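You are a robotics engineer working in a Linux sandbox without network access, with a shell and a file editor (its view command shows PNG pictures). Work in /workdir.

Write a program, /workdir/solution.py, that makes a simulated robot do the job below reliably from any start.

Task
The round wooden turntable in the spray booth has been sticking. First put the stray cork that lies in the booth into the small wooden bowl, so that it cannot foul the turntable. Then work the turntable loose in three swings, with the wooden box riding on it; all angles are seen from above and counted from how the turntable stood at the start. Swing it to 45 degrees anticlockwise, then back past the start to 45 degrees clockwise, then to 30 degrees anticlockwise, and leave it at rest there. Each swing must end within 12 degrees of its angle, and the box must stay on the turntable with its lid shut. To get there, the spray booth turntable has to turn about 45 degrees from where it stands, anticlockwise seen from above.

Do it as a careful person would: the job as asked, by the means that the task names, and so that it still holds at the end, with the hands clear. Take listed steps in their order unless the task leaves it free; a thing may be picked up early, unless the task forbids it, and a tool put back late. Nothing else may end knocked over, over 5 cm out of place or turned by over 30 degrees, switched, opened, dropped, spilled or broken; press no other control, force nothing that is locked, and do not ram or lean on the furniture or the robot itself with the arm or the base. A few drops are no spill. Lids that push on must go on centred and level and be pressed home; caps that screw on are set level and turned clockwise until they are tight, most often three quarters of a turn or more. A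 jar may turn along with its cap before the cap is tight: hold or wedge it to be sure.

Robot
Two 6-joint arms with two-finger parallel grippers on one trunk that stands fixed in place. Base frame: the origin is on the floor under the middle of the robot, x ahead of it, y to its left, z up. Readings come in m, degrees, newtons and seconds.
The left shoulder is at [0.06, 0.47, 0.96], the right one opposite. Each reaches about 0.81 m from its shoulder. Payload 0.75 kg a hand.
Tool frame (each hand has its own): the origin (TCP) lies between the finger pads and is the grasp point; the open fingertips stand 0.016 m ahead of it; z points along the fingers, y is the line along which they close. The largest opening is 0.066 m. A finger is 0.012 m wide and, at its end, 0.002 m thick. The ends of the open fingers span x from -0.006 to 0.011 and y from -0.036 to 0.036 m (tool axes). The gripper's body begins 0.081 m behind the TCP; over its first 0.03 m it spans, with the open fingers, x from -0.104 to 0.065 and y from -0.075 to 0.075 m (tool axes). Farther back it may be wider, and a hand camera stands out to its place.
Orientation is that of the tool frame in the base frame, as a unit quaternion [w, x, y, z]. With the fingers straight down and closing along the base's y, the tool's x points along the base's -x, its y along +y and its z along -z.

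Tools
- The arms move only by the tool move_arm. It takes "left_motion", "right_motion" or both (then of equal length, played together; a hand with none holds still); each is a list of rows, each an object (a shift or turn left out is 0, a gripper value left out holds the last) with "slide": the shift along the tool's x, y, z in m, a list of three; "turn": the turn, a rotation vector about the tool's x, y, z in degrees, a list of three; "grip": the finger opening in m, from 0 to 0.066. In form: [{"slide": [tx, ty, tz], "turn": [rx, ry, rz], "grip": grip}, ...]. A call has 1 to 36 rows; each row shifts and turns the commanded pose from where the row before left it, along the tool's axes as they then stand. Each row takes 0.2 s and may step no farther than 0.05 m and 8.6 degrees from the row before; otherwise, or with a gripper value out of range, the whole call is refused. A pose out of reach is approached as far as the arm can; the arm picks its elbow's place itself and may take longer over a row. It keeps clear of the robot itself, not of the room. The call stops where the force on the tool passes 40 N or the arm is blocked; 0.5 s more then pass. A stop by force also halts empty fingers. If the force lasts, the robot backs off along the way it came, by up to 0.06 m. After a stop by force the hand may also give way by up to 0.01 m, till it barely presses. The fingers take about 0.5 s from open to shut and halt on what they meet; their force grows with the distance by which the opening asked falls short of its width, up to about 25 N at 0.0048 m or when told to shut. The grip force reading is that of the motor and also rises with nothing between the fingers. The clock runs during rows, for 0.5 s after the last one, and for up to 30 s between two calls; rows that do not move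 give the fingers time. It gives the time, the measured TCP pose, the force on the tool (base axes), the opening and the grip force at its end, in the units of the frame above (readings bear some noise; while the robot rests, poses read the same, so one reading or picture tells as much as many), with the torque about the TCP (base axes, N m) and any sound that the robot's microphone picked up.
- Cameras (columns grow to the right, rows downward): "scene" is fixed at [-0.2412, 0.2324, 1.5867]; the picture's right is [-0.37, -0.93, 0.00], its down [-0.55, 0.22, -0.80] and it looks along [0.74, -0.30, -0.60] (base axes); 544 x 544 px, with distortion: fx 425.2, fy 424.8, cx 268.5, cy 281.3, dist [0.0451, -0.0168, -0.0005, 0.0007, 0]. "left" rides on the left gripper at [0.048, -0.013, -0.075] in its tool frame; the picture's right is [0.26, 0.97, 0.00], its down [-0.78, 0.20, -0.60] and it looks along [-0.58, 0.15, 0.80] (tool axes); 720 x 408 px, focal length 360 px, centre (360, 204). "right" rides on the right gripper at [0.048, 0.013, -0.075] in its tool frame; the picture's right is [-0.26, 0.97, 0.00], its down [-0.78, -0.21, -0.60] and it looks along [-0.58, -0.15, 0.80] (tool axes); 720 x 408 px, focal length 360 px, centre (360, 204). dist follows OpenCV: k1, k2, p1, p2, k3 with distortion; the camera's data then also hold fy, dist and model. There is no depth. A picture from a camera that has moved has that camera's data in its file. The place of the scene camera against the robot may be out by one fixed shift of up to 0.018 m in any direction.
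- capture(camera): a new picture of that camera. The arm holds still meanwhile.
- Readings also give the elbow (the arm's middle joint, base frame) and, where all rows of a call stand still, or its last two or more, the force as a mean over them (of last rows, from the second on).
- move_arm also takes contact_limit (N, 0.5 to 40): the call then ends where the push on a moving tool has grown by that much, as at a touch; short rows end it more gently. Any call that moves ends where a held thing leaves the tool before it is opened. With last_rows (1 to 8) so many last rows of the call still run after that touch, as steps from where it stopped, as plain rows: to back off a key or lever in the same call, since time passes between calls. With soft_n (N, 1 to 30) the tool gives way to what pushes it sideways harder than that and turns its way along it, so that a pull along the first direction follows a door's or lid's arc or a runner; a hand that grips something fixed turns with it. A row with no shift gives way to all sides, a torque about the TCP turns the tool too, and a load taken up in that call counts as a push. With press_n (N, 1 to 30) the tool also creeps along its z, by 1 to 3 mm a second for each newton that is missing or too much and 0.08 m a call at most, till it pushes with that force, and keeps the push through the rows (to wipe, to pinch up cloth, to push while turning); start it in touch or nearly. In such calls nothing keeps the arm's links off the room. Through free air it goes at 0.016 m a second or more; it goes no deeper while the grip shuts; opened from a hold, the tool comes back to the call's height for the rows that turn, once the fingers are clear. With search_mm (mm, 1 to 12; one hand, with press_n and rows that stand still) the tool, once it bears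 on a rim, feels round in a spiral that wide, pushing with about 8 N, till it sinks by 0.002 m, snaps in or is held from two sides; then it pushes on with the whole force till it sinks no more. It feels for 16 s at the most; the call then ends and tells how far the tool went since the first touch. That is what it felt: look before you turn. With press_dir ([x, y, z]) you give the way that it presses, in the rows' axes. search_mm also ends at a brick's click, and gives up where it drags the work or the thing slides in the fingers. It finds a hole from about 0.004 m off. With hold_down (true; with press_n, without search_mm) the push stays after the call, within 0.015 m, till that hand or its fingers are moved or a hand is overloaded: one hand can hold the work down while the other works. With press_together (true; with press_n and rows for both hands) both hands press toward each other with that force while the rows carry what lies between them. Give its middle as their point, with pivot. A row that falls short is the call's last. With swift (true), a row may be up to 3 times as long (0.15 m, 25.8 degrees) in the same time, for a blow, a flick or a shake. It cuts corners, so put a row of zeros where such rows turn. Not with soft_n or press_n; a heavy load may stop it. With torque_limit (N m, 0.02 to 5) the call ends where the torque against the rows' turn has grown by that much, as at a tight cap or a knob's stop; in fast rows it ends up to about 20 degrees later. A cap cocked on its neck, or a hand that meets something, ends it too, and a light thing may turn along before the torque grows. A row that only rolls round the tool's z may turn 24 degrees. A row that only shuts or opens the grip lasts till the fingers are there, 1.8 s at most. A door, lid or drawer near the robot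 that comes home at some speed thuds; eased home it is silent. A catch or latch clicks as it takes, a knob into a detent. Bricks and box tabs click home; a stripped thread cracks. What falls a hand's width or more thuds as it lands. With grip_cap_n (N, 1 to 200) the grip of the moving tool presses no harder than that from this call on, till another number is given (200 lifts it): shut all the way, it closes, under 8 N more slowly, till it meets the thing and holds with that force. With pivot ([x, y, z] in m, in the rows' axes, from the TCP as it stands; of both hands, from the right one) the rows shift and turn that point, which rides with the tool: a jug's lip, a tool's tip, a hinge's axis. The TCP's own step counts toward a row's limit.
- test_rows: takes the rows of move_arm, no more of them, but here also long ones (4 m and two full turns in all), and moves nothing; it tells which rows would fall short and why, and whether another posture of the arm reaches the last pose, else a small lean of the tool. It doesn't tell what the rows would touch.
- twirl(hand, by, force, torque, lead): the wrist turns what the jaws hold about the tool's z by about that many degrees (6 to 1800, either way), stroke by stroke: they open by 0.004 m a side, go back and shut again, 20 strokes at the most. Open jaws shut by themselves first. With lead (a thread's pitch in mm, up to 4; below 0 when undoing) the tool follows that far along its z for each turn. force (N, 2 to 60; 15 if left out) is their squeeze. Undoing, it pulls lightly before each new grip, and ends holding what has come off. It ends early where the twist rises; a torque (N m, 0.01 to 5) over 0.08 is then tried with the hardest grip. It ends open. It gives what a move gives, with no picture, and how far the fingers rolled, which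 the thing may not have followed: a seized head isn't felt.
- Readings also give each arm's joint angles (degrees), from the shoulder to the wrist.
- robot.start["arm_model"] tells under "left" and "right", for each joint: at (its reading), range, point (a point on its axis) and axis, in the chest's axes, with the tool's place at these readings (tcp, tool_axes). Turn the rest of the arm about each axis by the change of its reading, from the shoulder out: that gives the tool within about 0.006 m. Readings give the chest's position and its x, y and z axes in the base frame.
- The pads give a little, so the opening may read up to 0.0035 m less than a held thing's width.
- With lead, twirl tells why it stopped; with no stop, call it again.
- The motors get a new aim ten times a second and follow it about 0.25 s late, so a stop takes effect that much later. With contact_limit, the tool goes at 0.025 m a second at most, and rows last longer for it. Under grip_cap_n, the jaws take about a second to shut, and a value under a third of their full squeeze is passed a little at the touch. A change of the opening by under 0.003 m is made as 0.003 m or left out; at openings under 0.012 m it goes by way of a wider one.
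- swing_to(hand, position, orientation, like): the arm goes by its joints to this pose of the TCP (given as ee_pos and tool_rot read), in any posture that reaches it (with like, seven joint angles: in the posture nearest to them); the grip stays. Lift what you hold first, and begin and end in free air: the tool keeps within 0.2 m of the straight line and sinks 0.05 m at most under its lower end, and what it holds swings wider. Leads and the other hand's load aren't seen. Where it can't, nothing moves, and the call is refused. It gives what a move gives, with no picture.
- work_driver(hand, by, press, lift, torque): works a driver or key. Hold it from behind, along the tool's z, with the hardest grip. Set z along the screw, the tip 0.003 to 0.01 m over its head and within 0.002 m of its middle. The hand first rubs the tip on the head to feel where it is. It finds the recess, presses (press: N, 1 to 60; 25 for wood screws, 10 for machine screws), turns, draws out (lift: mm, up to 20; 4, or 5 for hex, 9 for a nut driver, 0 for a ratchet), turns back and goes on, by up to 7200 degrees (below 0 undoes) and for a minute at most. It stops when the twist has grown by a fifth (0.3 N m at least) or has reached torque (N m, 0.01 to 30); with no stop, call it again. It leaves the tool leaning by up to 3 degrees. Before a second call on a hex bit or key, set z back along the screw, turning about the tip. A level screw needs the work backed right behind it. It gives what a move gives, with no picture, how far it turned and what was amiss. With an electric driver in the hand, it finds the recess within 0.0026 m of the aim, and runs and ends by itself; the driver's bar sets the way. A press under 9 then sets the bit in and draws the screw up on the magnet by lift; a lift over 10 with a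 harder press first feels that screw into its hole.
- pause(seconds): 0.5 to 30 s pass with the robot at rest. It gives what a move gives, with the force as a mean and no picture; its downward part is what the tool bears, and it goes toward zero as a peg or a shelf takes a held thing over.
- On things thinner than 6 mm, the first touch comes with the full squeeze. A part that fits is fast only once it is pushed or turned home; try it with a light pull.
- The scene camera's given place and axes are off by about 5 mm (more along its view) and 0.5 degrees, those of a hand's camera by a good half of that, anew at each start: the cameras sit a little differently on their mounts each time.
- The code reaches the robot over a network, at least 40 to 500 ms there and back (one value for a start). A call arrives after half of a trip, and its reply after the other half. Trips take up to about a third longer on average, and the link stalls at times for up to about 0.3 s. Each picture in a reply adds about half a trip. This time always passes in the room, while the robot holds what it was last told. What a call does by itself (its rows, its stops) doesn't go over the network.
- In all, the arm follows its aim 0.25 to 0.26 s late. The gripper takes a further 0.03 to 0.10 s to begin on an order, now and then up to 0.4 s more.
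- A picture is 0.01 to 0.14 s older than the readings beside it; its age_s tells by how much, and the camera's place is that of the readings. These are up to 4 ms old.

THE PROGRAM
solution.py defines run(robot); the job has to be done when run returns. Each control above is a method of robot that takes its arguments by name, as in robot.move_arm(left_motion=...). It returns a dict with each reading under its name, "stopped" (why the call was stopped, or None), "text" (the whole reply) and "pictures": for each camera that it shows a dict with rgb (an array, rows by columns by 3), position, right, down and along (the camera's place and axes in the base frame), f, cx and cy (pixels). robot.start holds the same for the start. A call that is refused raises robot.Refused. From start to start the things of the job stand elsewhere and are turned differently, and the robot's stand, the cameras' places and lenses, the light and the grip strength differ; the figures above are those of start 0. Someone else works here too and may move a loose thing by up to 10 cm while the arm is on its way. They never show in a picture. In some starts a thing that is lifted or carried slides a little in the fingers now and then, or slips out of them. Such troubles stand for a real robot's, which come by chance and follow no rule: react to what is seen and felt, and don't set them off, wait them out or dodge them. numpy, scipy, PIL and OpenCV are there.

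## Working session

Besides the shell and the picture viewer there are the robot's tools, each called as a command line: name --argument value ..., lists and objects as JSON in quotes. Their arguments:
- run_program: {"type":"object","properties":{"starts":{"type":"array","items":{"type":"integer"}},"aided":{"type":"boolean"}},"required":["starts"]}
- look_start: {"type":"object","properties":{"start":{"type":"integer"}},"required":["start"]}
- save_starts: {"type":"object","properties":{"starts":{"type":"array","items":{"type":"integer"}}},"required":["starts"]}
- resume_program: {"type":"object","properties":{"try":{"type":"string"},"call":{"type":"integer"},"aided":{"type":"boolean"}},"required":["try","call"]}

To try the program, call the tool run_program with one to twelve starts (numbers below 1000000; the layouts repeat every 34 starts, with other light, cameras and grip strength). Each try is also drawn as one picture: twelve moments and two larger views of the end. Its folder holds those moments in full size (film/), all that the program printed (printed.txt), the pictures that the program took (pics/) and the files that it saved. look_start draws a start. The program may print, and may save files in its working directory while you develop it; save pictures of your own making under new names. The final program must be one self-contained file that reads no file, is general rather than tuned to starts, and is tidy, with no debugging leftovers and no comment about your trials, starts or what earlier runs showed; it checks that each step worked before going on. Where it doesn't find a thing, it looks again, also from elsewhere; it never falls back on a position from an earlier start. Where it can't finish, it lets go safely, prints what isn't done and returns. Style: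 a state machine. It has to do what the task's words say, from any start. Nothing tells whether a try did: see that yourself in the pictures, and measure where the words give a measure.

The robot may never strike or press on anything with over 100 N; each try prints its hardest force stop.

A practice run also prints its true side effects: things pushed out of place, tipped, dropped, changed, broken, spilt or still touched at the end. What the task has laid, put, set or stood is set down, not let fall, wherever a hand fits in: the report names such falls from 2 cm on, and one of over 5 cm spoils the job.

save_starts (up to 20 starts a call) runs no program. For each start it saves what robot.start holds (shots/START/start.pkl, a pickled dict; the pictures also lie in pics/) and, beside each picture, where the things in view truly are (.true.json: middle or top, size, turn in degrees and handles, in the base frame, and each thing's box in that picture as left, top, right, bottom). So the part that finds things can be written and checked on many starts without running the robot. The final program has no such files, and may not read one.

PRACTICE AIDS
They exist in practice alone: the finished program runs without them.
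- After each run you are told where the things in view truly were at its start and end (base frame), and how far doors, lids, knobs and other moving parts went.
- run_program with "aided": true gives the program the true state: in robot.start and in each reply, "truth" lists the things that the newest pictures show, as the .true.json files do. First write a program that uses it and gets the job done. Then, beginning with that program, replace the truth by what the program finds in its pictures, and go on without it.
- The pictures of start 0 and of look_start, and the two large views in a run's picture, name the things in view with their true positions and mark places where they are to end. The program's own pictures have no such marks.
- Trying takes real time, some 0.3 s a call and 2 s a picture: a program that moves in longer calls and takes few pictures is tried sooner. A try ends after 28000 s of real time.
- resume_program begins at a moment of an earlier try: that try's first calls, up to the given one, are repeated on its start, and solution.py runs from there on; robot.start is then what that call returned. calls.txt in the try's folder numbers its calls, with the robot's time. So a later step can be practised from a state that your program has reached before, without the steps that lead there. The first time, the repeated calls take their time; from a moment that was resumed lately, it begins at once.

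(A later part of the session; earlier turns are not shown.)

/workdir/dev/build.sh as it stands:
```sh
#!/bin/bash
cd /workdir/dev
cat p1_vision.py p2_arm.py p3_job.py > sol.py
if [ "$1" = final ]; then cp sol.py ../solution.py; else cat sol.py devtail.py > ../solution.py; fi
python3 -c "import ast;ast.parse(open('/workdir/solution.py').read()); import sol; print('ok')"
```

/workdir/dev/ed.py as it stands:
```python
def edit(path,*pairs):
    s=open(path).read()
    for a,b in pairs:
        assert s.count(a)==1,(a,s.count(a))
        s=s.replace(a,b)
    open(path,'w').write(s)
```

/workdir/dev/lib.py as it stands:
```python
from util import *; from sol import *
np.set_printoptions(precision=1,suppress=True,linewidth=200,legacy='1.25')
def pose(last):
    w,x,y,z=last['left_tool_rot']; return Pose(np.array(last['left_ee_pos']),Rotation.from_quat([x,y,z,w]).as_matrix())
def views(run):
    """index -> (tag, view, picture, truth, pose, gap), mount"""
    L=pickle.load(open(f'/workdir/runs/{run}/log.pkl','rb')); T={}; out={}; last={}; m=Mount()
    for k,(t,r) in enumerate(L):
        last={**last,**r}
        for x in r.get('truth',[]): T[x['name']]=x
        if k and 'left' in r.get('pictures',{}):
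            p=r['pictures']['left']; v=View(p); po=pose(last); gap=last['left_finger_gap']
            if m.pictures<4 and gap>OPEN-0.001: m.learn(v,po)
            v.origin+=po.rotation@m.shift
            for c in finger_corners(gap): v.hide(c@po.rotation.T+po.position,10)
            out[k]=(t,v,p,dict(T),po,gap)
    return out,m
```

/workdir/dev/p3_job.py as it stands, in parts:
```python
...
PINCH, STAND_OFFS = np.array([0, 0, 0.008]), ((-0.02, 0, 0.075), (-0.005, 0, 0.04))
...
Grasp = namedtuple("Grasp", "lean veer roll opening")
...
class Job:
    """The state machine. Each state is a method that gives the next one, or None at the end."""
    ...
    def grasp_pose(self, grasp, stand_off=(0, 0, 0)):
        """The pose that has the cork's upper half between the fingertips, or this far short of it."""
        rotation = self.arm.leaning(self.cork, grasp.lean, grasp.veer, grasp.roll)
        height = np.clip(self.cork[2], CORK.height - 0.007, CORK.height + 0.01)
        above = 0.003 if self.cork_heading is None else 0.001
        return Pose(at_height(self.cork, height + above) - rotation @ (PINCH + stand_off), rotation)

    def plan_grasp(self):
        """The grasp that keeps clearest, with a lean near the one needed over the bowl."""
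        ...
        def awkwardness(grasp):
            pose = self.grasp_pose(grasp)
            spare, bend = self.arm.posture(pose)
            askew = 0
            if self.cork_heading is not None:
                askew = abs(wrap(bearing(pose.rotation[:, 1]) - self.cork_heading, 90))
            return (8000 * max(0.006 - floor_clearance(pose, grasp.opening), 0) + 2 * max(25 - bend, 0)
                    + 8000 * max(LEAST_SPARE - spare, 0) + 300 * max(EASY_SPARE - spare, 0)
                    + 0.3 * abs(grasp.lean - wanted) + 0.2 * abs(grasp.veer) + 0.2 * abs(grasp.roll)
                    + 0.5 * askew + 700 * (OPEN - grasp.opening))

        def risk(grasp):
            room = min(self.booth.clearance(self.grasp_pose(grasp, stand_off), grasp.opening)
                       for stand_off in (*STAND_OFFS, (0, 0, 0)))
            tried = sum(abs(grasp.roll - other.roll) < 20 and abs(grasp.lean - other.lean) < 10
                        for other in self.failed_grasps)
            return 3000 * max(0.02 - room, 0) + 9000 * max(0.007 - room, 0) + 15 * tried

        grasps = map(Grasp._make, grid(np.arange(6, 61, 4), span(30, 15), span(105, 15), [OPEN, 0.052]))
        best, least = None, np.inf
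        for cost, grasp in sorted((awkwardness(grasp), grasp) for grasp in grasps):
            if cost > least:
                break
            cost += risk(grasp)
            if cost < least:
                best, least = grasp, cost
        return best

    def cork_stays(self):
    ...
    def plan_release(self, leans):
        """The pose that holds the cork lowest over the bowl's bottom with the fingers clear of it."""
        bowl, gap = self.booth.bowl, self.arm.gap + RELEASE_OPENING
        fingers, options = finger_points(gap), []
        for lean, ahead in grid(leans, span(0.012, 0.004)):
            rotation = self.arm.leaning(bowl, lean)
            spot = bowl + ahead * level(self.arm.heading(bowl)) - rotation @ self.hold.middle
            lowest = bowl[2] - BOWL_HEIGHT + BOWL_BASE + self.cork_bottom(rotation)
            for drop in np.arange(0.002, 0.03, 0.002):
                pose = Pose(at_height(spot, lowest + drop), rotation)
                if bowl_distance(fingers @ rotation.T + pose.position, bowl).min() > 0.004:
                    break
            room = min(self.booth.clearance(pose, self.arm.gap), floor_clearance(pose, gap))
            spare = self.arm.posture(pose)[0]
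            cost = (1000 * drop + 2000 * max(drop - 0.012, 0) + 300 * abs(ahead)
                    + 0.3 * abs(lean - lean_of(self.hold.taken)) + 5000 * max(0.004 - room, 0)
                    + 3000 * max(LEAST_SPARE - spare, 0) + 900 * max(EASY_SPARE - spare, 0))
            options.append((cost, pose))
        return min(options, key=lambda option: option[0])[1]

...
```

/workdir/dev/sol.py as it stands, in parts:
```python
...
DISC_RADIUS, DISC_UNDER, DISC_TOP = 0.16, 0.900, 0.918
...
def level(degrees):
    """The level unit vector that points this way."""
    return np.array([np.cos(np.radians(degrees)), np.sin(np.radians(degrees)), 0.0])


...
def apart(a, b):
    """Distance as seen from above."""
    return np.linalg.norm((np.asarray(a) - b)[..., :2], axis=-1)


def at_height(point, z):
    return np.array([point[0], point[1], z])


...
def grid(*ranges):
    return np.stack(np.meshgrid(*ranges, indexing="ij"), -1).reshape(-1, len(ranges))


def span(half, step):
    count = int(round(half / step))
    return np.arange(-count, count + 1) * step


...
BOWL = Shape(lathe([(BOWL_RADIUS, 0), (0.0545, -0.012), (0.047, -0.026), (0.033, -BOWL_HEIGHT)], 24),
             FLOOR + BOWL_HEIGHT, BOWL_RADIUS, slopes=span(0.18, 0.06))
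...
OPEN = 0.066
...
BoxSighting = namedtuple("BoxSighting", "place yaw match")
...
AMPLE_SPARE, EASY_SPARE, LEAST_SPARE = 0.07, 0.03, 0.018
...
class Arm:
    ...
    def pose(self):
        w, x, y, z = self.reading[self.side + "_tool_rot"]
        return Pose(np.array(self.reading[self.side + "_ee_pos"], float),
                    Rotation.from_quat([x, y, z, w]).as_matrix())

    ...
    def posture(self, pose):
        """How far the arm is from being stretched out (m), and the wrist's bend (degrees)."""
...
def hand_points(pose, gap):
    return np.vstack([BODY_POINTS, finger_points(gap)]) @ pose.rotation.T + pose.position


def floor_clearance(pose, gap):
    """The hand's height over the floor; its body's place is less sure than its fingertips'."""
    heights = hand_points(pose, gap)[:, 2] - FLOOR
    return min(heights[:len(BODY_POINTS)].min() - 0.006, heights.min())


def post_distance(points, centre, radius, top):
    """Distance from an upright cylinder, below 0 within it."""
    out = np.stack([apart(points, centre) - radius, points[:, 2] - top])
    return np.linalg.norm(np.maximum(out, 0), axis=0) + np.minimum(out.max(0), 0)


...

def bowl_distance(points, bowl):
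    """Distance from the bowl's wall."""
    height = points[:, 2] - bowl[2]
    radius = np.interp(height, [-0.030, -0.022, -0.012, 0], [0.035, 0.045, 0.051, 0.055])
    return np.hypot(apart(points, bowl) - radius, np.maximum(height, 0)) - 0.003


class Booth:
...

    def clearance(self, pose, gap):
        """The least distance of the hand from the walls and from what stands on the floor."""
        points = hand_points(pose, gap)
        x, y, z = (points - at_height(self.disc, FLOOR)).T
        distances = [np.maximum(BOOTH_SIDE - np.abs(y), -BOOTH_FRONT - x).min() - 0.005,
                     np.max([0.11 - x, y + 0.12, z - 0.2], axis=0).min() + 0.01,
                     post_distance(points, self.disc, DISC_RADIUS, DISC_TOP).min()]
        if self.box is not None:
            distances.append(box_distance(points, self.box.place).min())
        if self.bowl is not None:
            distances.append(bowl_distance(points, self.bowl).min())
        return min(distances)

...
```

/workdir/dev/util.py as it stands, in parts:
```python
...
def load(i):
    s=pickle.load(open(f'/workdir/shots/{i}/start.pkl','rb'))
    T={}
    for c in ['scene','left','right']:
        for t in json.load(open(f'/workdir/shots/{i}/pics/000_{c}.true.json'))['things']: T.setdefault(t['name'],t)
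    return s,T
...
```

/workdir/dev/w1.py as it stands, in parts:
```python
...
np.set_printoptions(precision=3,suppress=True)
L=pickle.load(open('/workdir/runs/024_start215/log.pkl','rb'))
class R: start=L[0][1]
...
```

View /workdir/pics/b.png

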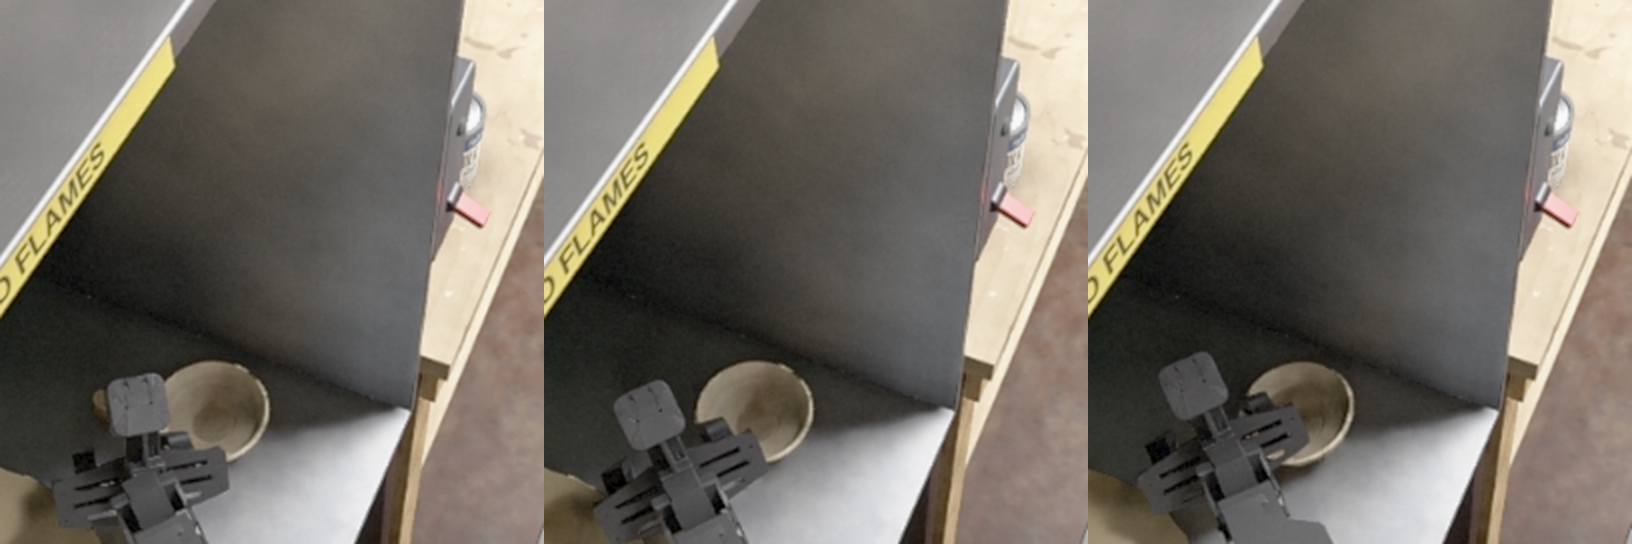

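```bash
cd /workdir/dev && cat > w3.py <<'E'
from lib import *
np.set_printoptions(precision=3,suppress=True)
L=pickle.load(open('/workdir/runs/024_start215/log.pkl','rb'))
class R: start=L[0][1]
j=Job(R); j.booth.disc=np.array([0.6405,0.2531,0.918]); bowl=np.array([0.5246,-0.0449,0.909]); j.cork=np.array([0.6271,-0.0191,0.8845])
j.booth.box=BoxSighting(j.booth.disc,0,1)
def solid(P):
    h=P[:,2]-bowl[2]; r=np.interp(h,[-0.030,-0.022,-0.012,0],[0.035,0.045,0.051,0.055])+0.003
    out=np.stack([apart(P,bowl)-r,h-0.001]); return (np.linalg.norm(np.maximum(out,0),axis=0)+np.minimum(out.max(0),0)).min()
def show(g):
    p=j.grasp_pose(g)
    print(tuple(g),'spare %.3f floor %.3f others %.3f'%(j.arm.posture(p)[0],floor_clearance(p,g.opening),j.booth.clearance(p,g.opening)),[round(solid(hand_points(j.grasp_pose(g,so),g.opening)),3) for so in (*STAND_OFFS,(0,0,0))])
show(Grasp(54,0,0,OPEN))
for ops in ([OPEN],[0.052],[0.046]):
  res=[]
  for g in map(Grasp._make,grid(np.arange(30,73,2),span(45,7.5),span(60,7.5),ops)):
    p=j.grasp_pose(g); sp=j.arm.posture(p)[0]
    if sp<0.010: continue
    fl=floor_clearance(p,g.opening)
    if fl<-0.002: continue
    res.append((min(solid(hand_points(j.grasp_pose(g,so),g.opening)) for so in (*STAND_OFFS,(0,0,0))),g))
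  for r,g in sorted(res,reverse=True)[:4]: show(g)
E
python3 w3.py
```

```text
(54, 0, 0, 0.066) spare 0.023 floor 0.000 others -0.001 [-0.005, -0.01, -0.016]
(52.0, -15.0, -7.5, 0.066) spare 0.011 floor -0.002 others 0.005 [0.014, 0.002, -0.003]
(50.0, 7.5, 7.5, 0.066) spare 0.011 floor -0.002 others 0.010 [0.0, -0.006, -0.009]
(54.0, 15.0, 7.5, 0.066) spare 0.016 floor -0.002 others 0.021 [-0.004, -0.007, -0.01]
(54.0, -15.0, 0.0, 0.066) spare 0.016 floor 0.000 others -0.006 [0.012, 0.0, -0.01]
(52.0, -15.0, -7.5, 0.052) spare 0.011 floor -0.001 others 0.005 [0.02, 0.008, 0.001]
(54.0, -15.0, 0.0, 0.052) spare 0.016 floor 0.000 others -0.006 [0.018, 0.006, -0.004]
(52.0, -15.0, 0.0, 0.052) spare 0.011 floor 0.002 others -0.003 [0.018, 0.006, -0.005]
(52.0, -7.5, -7.5, 0.052) spare 0.016 floor -0.001 others 0.005 [0.011, 0.0, -0.006]
(52.0, -15.0, -7.5, 0.046) spare 0.011 floor -0.001 others 0.005 [0.023, 0.011, 0.002]
(54.0, -15.0, 0.0, 0.046) spare 0.016 floor 0.000 others -0.006 [0.021, 0.009, -0.001]
(52.0, -15.0, 0.0, 0.046) spare 0.011 floor 0.002 others -0.003 [0.021, 0.008, -0.002]
(52.0, -7.5, -7.5, 0.046) spare 0.016 floor -0.001 others 0.005 [0.014, 0.003, -0.003]
```

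```bash
cd /workdir && python3 - <<'E'
import glob,re,numpy as np
rows=[]
for p in sorted(glob.glob('/workdir/runs/0*/trace.txt')):
    run=p.split('/')[-2]
    tr=open(p).read().splitlines()
    for i,l in enumerate(tr[:-1]):
        m=re.match(r'(\d+) move (\S+) (\[.*?\]) F (\[.*?\])',l)
        e=re.match(r'#   err \[(.*?)\] of (\d+) lean (\d+) spare (\S+)',tr[i+1])
        if m and e: rows.append((float(e.group(4)),np.linalg.norm(eval(m.group(4))),'force on the tool' in l,run,m.group(2)))
A=np.array([r[:3] for r in rows],float)
for lo,hi in ((0,.008),(.008,.012),(.012,.015),(.015,.018),(.018,.021),(.021,.025),(.025,.03),(.03,.04)):
    B=A[(A[:,0]>=lo)&(A[:,0]<hi)]
    if len(B): print(lo,hi,len(B),'F p50 %.0f p90 %.0f max %.0f'%tuple(np.percentile(B[:,1],[50,90,100])),'stops',int(B[:,2].sum()))
for r in rows:
    if r[0]<0.016 or r[2]: print(r[0],round(r[1]),r[2:])
E
```

```text
0 0.008 2 F p50 23 p90 27 max 29 stops 0
0.008 0.012 2 F p50 32 p90 32 max 32 stops 0
0.012 0.015 3 F p50 31 p90 33 max 34 stops 0
0.015 0.018 42 F p50 31 p90 34 max 37 stops 0
0.018 0.021 120 F p50 28 p90 34 max 38 stops 2
0.021 0.025 118 F p50 29 p90 35 max 38 stops 5
0.025 0.03 180 F p50 27 p90 33 max 40 stops 0
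0.03 0.04 876 F p50 24 p90 30 max 36 stops 2
0.02 35 (True, '009_start6', 'check_cork/see_bowl/look_at/travel/rise')
0.055 34 (True, '009_start9', 'take_cork/settle')
0.049 24 (True, '009_start9', 'refind_cork/see_cork/look_at/travel/rise')
0.046 6 (True, '009_start9', 'refind_cork/see_cork/look_at/travel/rise')
0.041 23 (True, '009_start9', 'refind_cork/see_cork/look_at/travel/rise')
0.037 23 (True, '009_start9', 'refind_cork/see_cork/look_at/travel/rise')
0.034 13 (True, '009_start9', 'refind_cork/see_cork/look_at/travel/rise')
0.056 14 (True, '009_start9', 'take_cork/settle')
0.055 2 (True, '009_start9', 'take_cork/settle')
0.052 22 (True, '009_start9', 'refind_cork/see_cork/look_at/travel/rise')
0.048 8 (True, '009_start9', 'finish/rise')
0.019 23 (True, '010_start1', 'carry_cork/carry_to/settle')
0.015 32 (False, '010_start10', 'set_down_cork/settle')
0.015 12 (False, '010_start10', 'set_down_cork/settle')
0.008 32 (False, '010_start11', 'take_cork/settle')
0.014 30 (False, '010_start9', 'set_down_cork/settle')
0.015 31 (False, '011_start20', 'set_down_cork/settle')
0.01 32 (False, '012_start19', 'take_cork/settle')
0.015 34 (False, '012_start7', 'set_down_cork/settle')
0.015 32 (False, '013_start41', 'set_down_cork/settle')
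0.022 10 (True, '014_start40', 'set_down_cork/let_go')
0.021 36 (True, '015_start3401', 'set_down_cork/let_go')
0.022 36 (True, '015_start3401', 'check_cork/see_bowl/look_at/travel/rise')
0.015 31 (False, '015_start3409', 'set_down_cork/settle')
0.021 30 (True, '015_start3412', 'set_down_cork/let_go')
0.015 34 (False, '015_start3413', 'set_down_cork/settle')
0.014 34 (False, '015_start3418', 'set_down_cork/settle')
0.012 31 (False, '015_start3419', 'take_cork/take_cork/settle')
0.005 29 (False, '016_start3402', 'take_cork/take_cork/settle')
0.002 17 (False, '016_start3402', 'take_cork/take_cork/settle')
0.023 34 (True, '023_start167', 'set_down_cork/let_go')
```

```bash
cd /workdir/dev && cp sol.py sol_v4.py && python3 - <<'E'
from ed import edit
edit('p2_arm.py',
('''def post_distance(points, centre, radius, top):
    """Distance from an upright cylinder, below 0 within it."""
    out = np.stack([apart(points, centre) - radius, points[:, 2] - top])
    return np.linalg.norm(np.maximum(out, 0), axis=0) + np.minimum(out.max(0), 0)
''','''def solid_distance(beside, above):
    """Distance from a body for points this far beside and above it; below 0 within it."""
    out = np.stack([beside, above])
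    return np.linalg.norm(np.maximum(out, 0), axis=0) + np.minimum(out.max(0), 0)


def post_distance(points, centre, radius, top):
    return solid_distance(apart(points, centre) - radius, points[:, 2] - top)
'''),
('''def bowl_distance(points, bowl):
    """Distance from the bowl's wall."""
    height = points[:, 2] - bowl[2]
    radius = np.interp(height, [-0.030, -0.022, -0.012, 0], [0.035, 0.045, 0.051, 0.055])
    return np.hypot(apart(points, bowl) - radius, np.maximum(height, 0)) - 0.003
''','''def bowl_distance(points, bowl, hollow):
    """Distance from the bowl, taken as solid or as hollow."""
    above = points[:, 2] - bowl[2]
    beside = apart(points, bowl) - np.interp(above, [-0.030, -0.022, -0.012, 0], [0.035, 0.045, 0.051, 0.055])
    return solid_distance(np.abs(beside) if hollow else beside, above) - 0.003
'''),
('''    def clearance(self, pose, gap):
''','''    def clearance(self, pose, gap, within_bowl=False):
'''),
('''bowl_distance(points, self.bowl).min())''','''bowl_distance(points, self.bowl, hollow=within_bowl).min())'''))
edit('p3_job.py',
('''        grasps = map(Grasp._make, grid(np.arange(6, 61, 4), span(30, 15), span(105, 15), [OPEN, 0.052]))
        best, least = None, np.inf
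        for cost, grasp in sorted((awkwardness(grasp), grasp) for grasp in grasps):
            if cost > least:
                break
            cost += risk(grasp)
            if cost < least:
                best, least = grasp, cost
        return best
''','''        def best_of(leans, veers, rolls):
            grasps = map(Grasp._make, grid(leans, veers, rolls, [OPEN, 0.052]))
            best, least = None, np.inf
            for cost, grasp in sorted((awkwardness(grasp), grasp) for grasp in grasps):
                if cost > least:
                    break
                cost += risk(grasp)
                if cost < least:
                    best, least = grasp, cost
            return best

        rough = best_of(np.arange(6, 61, 4), span(30, 15), span(105, 15))
        return best_of(rough.lean + span(2, 2), rough.veer + span(7.5, 7.5), rough.roll + span(7.5, 7.5))
'''),
('''bowl_distance(fingers @ rotation.T + pose.position, bowl).min()''','''bowl_distance(fingers @ rotation.T + pose.position, bowl, hollow=True).min()'''),
('''self.booth.clearance(pose, self.arm.gap), floor_clearance(pose, gap))''','''self.booth.clearance(pose, self.arm.gap, within_bowl=True), floor_clearance(pose, gap))'''))
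E
./build.sh && awk 'length>120' sol.py; cat > w4.py <<'E'
"""Old and new grasp plans on the 34 layouts, as they are and with the cork or bowl moved."""
from lib import *
import sol, sol_v4 as old, glob, re, time
from multiprocessing import Pool
np.set_printoptions(precision=3,suppress=True)
L=pickle.load(open('/workdir/runs/024_start215/log.pkl','rb'))
class R: start=L[0][1]
lay={}
for p in glob.glob('/workdir/runs/0*/log.pkl'):
    s=int(p.split('start')[1].split('/')[0])%34
    if s in lay: continue
    T={}
    for t,r in pickle.load(open(p,'rb'))[:16]:
        for x in r.get('truth',[]): T.setdefault(x['name'],x)
    if all(n in T for n in('bottle cork','nut bowl','spray booth turntable')): lay[s]=[np.array(T[n]['centre']) for n in('bottle cork','nut bowl','spray booth turntable')]
rng=np.random.default_rng(0); cases=[]
for s,(c,b,d) in sorted(lay.items()):
    cases.append((s,'as is',c,b,d))
    n=0
    while n<6:
        v=rng.uniform(0.04,0.1)*level(rng.uniform(0,360)); c2,b2=(c+v,b) if n<3 else (c,b+v)
        if apart(c2,b2)>0.085 and apart(c2,d)>0.19 and apart(b2,d)>0.225 and apart(c2,[.06,.47,0])<0.78 and min(c2[0],b2[0]-0.03)>d[0]-0.28 and b2[1]>d[1]-0.33: cases.append((s,'moved',c2,b2,d)); n+=1
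        elif rng.random()<0.01: n+=1
def one(case):
    s,kind,c,b,d=case; out=[]
    for M in (old,sol):
        j=M.Job(R); j.booth.disc=at_height(d,DISC_TOP); j.booth.bowl=at_height(b,BOWL.height); j.cork=c; j.booth.box=BoxSighting(j.booth.disc,0,1)
        t=time.time(); out.append((j.plan_grasp(),time.time()-t))
    r=[]
    for g,t in out:
        p=j.grasp_pose(g); r.append((min(j.booth.clearance(j.grasp_pose(g,so),g.opening) for so in (*STAND_OFFS,(0,0,0))),floor_clearance(p,g.opening),j.arm.posture(p)[0],t,*g))
    return s,kind,np.array(r)
with Pool(2) as P: Z=P.map(one,cases)
print(len(lay),len(Z))
for kind in('as is','moved'):
    A=np.array([z[2] for z in Z if z[1]==kind])
    for k,n in enumerate(('old','new')):
        print(kind,n,'room',np.percentile(A[:,k,0],[0,2,5,10,25,50]),'<0:',(A[:,k,0]<0).sum(),'floor',np.percentile(A[:,k,1],[0,5,25,50]),'spare',np.percentile(A[:,k,2],[0,5,25]),'t %.1f'%A[:,k,3].max())
for s,kind,r in Z:
    if r[:,0].min()<0.002: print(s,kind,r[0,[0,1,2,4,5,6,7]],r[1,[0,1,2,4,5,6,7]])
E
time python3 w4.py
```

```text
ok
29 199
as is old room [0.007 0.009 0.013 0.018 0.023 0.045] <0: 0 floor [-0.001  0.005  0.006  0.006] spare [0.016 0.027 0.082] t 0.6
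as is new room [0.007 0.009 0.012 0.016 0.022 0.045] <0: 0 floor [0.001 0.005 0.006 0.006] spare [0.02  0.024 0.082] t 0.6
moved old room [-0.017 -0.009  0.007  0.013  0.023  0.043] <0: 5 floor [-0.009  0.002  0.006  0.006] spare [0.01  0.019 0.078] t 0.7
moved new room [-0.008  0.006  0.008  0.015  0.022  0.043] <0: 2 floor [-0.01   0.002  0.006  0.006] spare [-0.     0.02   0.079] t 0.7
11 moved [-0.017  0.003  0.019 54.    15.     0.     0.066] [ -0.008   0.003   0.019  54.    -15.      0.      0.052]
11 moved [-0.017  0.003  0.019 54.    15.     0.     0.066] [  0.008  -0.01    0.021  52.      0.    -90.      0.052]
11 moved [-0.013 -0.001  0.019 54.    15.    15.     0.052] [-0.001  0.004  0.019 52.    -7.5    0.     0.052]
19 moved [-0.003  0.003  0.01  54.     0.     0.     0.066] [ 0.009  0.004 -0.    50.     0.     0.     0.066]
19 moved [-0.012 -0.005  0.019 46.    15.    30.     0.052] [  0.009  -0.      0.008  42.    -15.    -15.      0.052]
real	0m59.781s
user	1m56.194s
sys	0m0.421s
```

```bash
cd /workdir/dev && python3 - <<'E'
from ed import edit
edit('p3_job.py',
('''            spare, bend = self.arm.posture(pose)
            askew = 0
''','''            (spare, bend), floor = self.arm.posture(pose), floor_clearance(pose, grasp.opening)
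            askew = 0
'''),
('''            return (8000 * max(0.006 - floor_clearance(pose, grasp.opening), 0) + 2 * max(25 - bend, 0)
                    + 8000 * max(LEAST_SPARE - spare, 0) + 300 * max(EASY_SPARE - spare, 0)
''','''            return (8000 * max(0.006 - floor, 0) + 30000 * max(-floor, 0.008 - spare, 0) + 2 * max(25 - bend, 0)
                    + 8000 * max(LEAST_SPARE - spare, 0) + 300 * max(EASY_SPARE - spare, 0)
'''))
E
./build.sh && awk 'length>120' sol.py; python3 w4.py; python3 w1.py | head -1 | cut -c1-150
```

```text
ok
29 199
as is old room [0.007 0.009 0.013 0.018 0.023 0.045] <0: 0 floor [-0.001  0.005  0.006  0.006] spare [0.016 0.027 0.082] t 0.6
as is new room [0.007 0.009 0.012 0.016 0.022 0.045] <0: 0 floor [0.001 0.005 0.006 0.006] spare [0.02  0.024 0.082] t 0.6
moved old room [-0.017 -0.009  0.007  0.013  0.023  0.043] <0: 5 floor [-0.009  0.002  0.006  0.006] spare [0.01  0.019 0.078] t 0.7
moved new room [-0.008 -0.001  0.005  0.013  0.022  0.043] <0: 6 floor [-0.     0.004  0.006  0.006] spare [0.008 0.019 0.079] t 0.6
6 moved [  0.013  -0.006   0.026  38.     30.    -90.      0.052] [-0.006  0.004  0.037 48.    37.5    0.     0.052]
6 moved [ 0.019 -0.009  0.019 42.    30.    75.     0.052] [-0.     0.004  0.037 50.    30.     0.     0.052]
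6 moved [  0.016  -0.005   0.016  34.     15.    -90.      0.052] [ 0.001  0.001  0.029 38.    15.    15.     0.052]
11 moved [  0.009  -0.008   0.014  58.    -15.    -15.      0.066] [-0.004 -0.     0.015 56.    -7.5    7.5    0.052]
11 moved [-0.017  0.003  0.019 54.    15.     0.     0.066] [ -0.008   0.003   0.019  54.    -15.      0.      0.052]
11 moved [-0.017  0.003  0.019 54.    15.     0.     0.066] [ -0.001   0.004   0.014  52.    -15.      0.      0.052]
11 moved [-0.013 -0.001  0.019 54.    15.    15.     0.052] [-0.001  0.004  0.019 52.    -7.5    0.     0.052]
19 moved [-0.003  0.003  0.01  54.     0.     0.     0.066] [ 0.006  0.     0.008 54.    -7.5   -7.5    0.066]
19 moved [-0.012 -0.005  0.019 46.    15.    30.     0.052] [  0.009  -0.      0.008  42.    -15.    -15.      0.052]Traceback (most recent call last):
  File "/workdir/dev/w1.py", line 13, in <module>
    show(j.plan_grasp())
    ~~~~^^^^^^^^^^^^^^^^
  File "/workdir/dev/w1.py", line 10, in show
    p=j.grasp_pose(g,so); P=hand_points(p,g.opening); d=bowl_distance(P,j.booth.bowl); i=d.argmin()
                                                        ~~~~~~~~~~~~~^^^^^^^^^^^^^^^^
TypeError: bowl_distance() missing 1 required positional argument: 'hollow'
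```

```bash
cd /workdir/dev && python3 - <<'E'
from ed import edit
edit('p3_job.py',
('''            return (8000 * max(0.006 - floor, 0) + 30000 * max(-floor, 0.008 - spare, 0) + 2 * max(25 - bend, 0)
''','''            return (30000 * max(-0.004 - floor, 0.008 - spare, 0) + 8000 * max(0.006 - floor, 0) + 2 * max(25 - bend, 0)
'''))
E
./build.sh && awk 'length>120' sol.py; python3 w4.py; python3 - <<'E'
import re
s=open('/workdir/dev/w3.py').read().split('show(Grasp')[0]
exec(s); j.booth.bowl=bowl; g=j.plan_grasp(); j.booth.bowl=None; show(g)
E
```

```text
ok
29 199
as is old room [0.007 0.009 0.013 0.018 0.023 0.045] <0: 0 floor [-0.001  0.005  0.006  0.006] spare [0.016 0.027 0.082] t 0.6
as is new room [0.007 0.009 0.012 0.016 0.022 0.045] <0: 0 floor [0.001 0.005 0.006 0.006] spare [0.02  0.024 0.082] t 0.6
moved old room [-0.017 -0.009  0.007  0.013  0.023  0.043] <0: 5 floor [-0.009  0.002  0.006  0.006] spare [0.01  0.019 0.078] t 0.7
moved new room [-0.008  0.002  0.007  0.013  0.022  0.043] <0: 4 floor [-0.004  0.003  0.006  0.006] spare [0.008 0.019 0.079] t 0.6
6 moved [ 0.019 -0.009  0.019 42.    30.    75.     0.052] [-0.     0.004  0.037 50.    30.     0.     0.052]
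11 moved [-0.017  0.003  0.019 54.    15.     0.     0.066] [ -0.008   0.003   0.019  54.    -15.      0.      0.052]
11 moved [-0.017  0.003  0.019 54.    15.     0.     0.066] [ -0.001   0.004   0.014  52.    -15.      0.      0.052]
11 moved [-0.013 -0.001  0.019 54.    15.    15.     0.052] [-0.001  0.004  0.019 52.    -7.5    0.     0.052]
19 moved [-0.003  0.003  0.01  54.     0.     0.     0.066] [ 0.006  0.     0.008 54.    -7.5   -7.5    0.066]
19 moved [-0.012 -0.005  0.019 46.    15.    30.     0.052] [  0.009  -0.      0.008  42.    -15.    -15.      0.052]
(54.0, -15.0, -7.5, 0.052) spare 0.016 floor -0.002 others 0.002 [0.02, 0.008, 0.0]
```

```bash
cd /workdir/dev && ./build.sh && wc -l ../solution.py && grep -n "DROP\|FAKE_BOWL\|FORCE_BACK" devtail.py | head
```

```text
ok
1379 ../solution.py
3:DROP = 0
4:FAKE_BOWL = 0
5:FORCE_BACK = 0
34:        if DROP and len(dropped) < DROP:
46:        if FAKE_BOWL and self.hold is not None and not faked:
57:        if FORCE_BACK and self.visits['set_down_cork'] == 1 and apart(self.arm.pose.position, self.booth.bowl) < 0.03: return None, False
```

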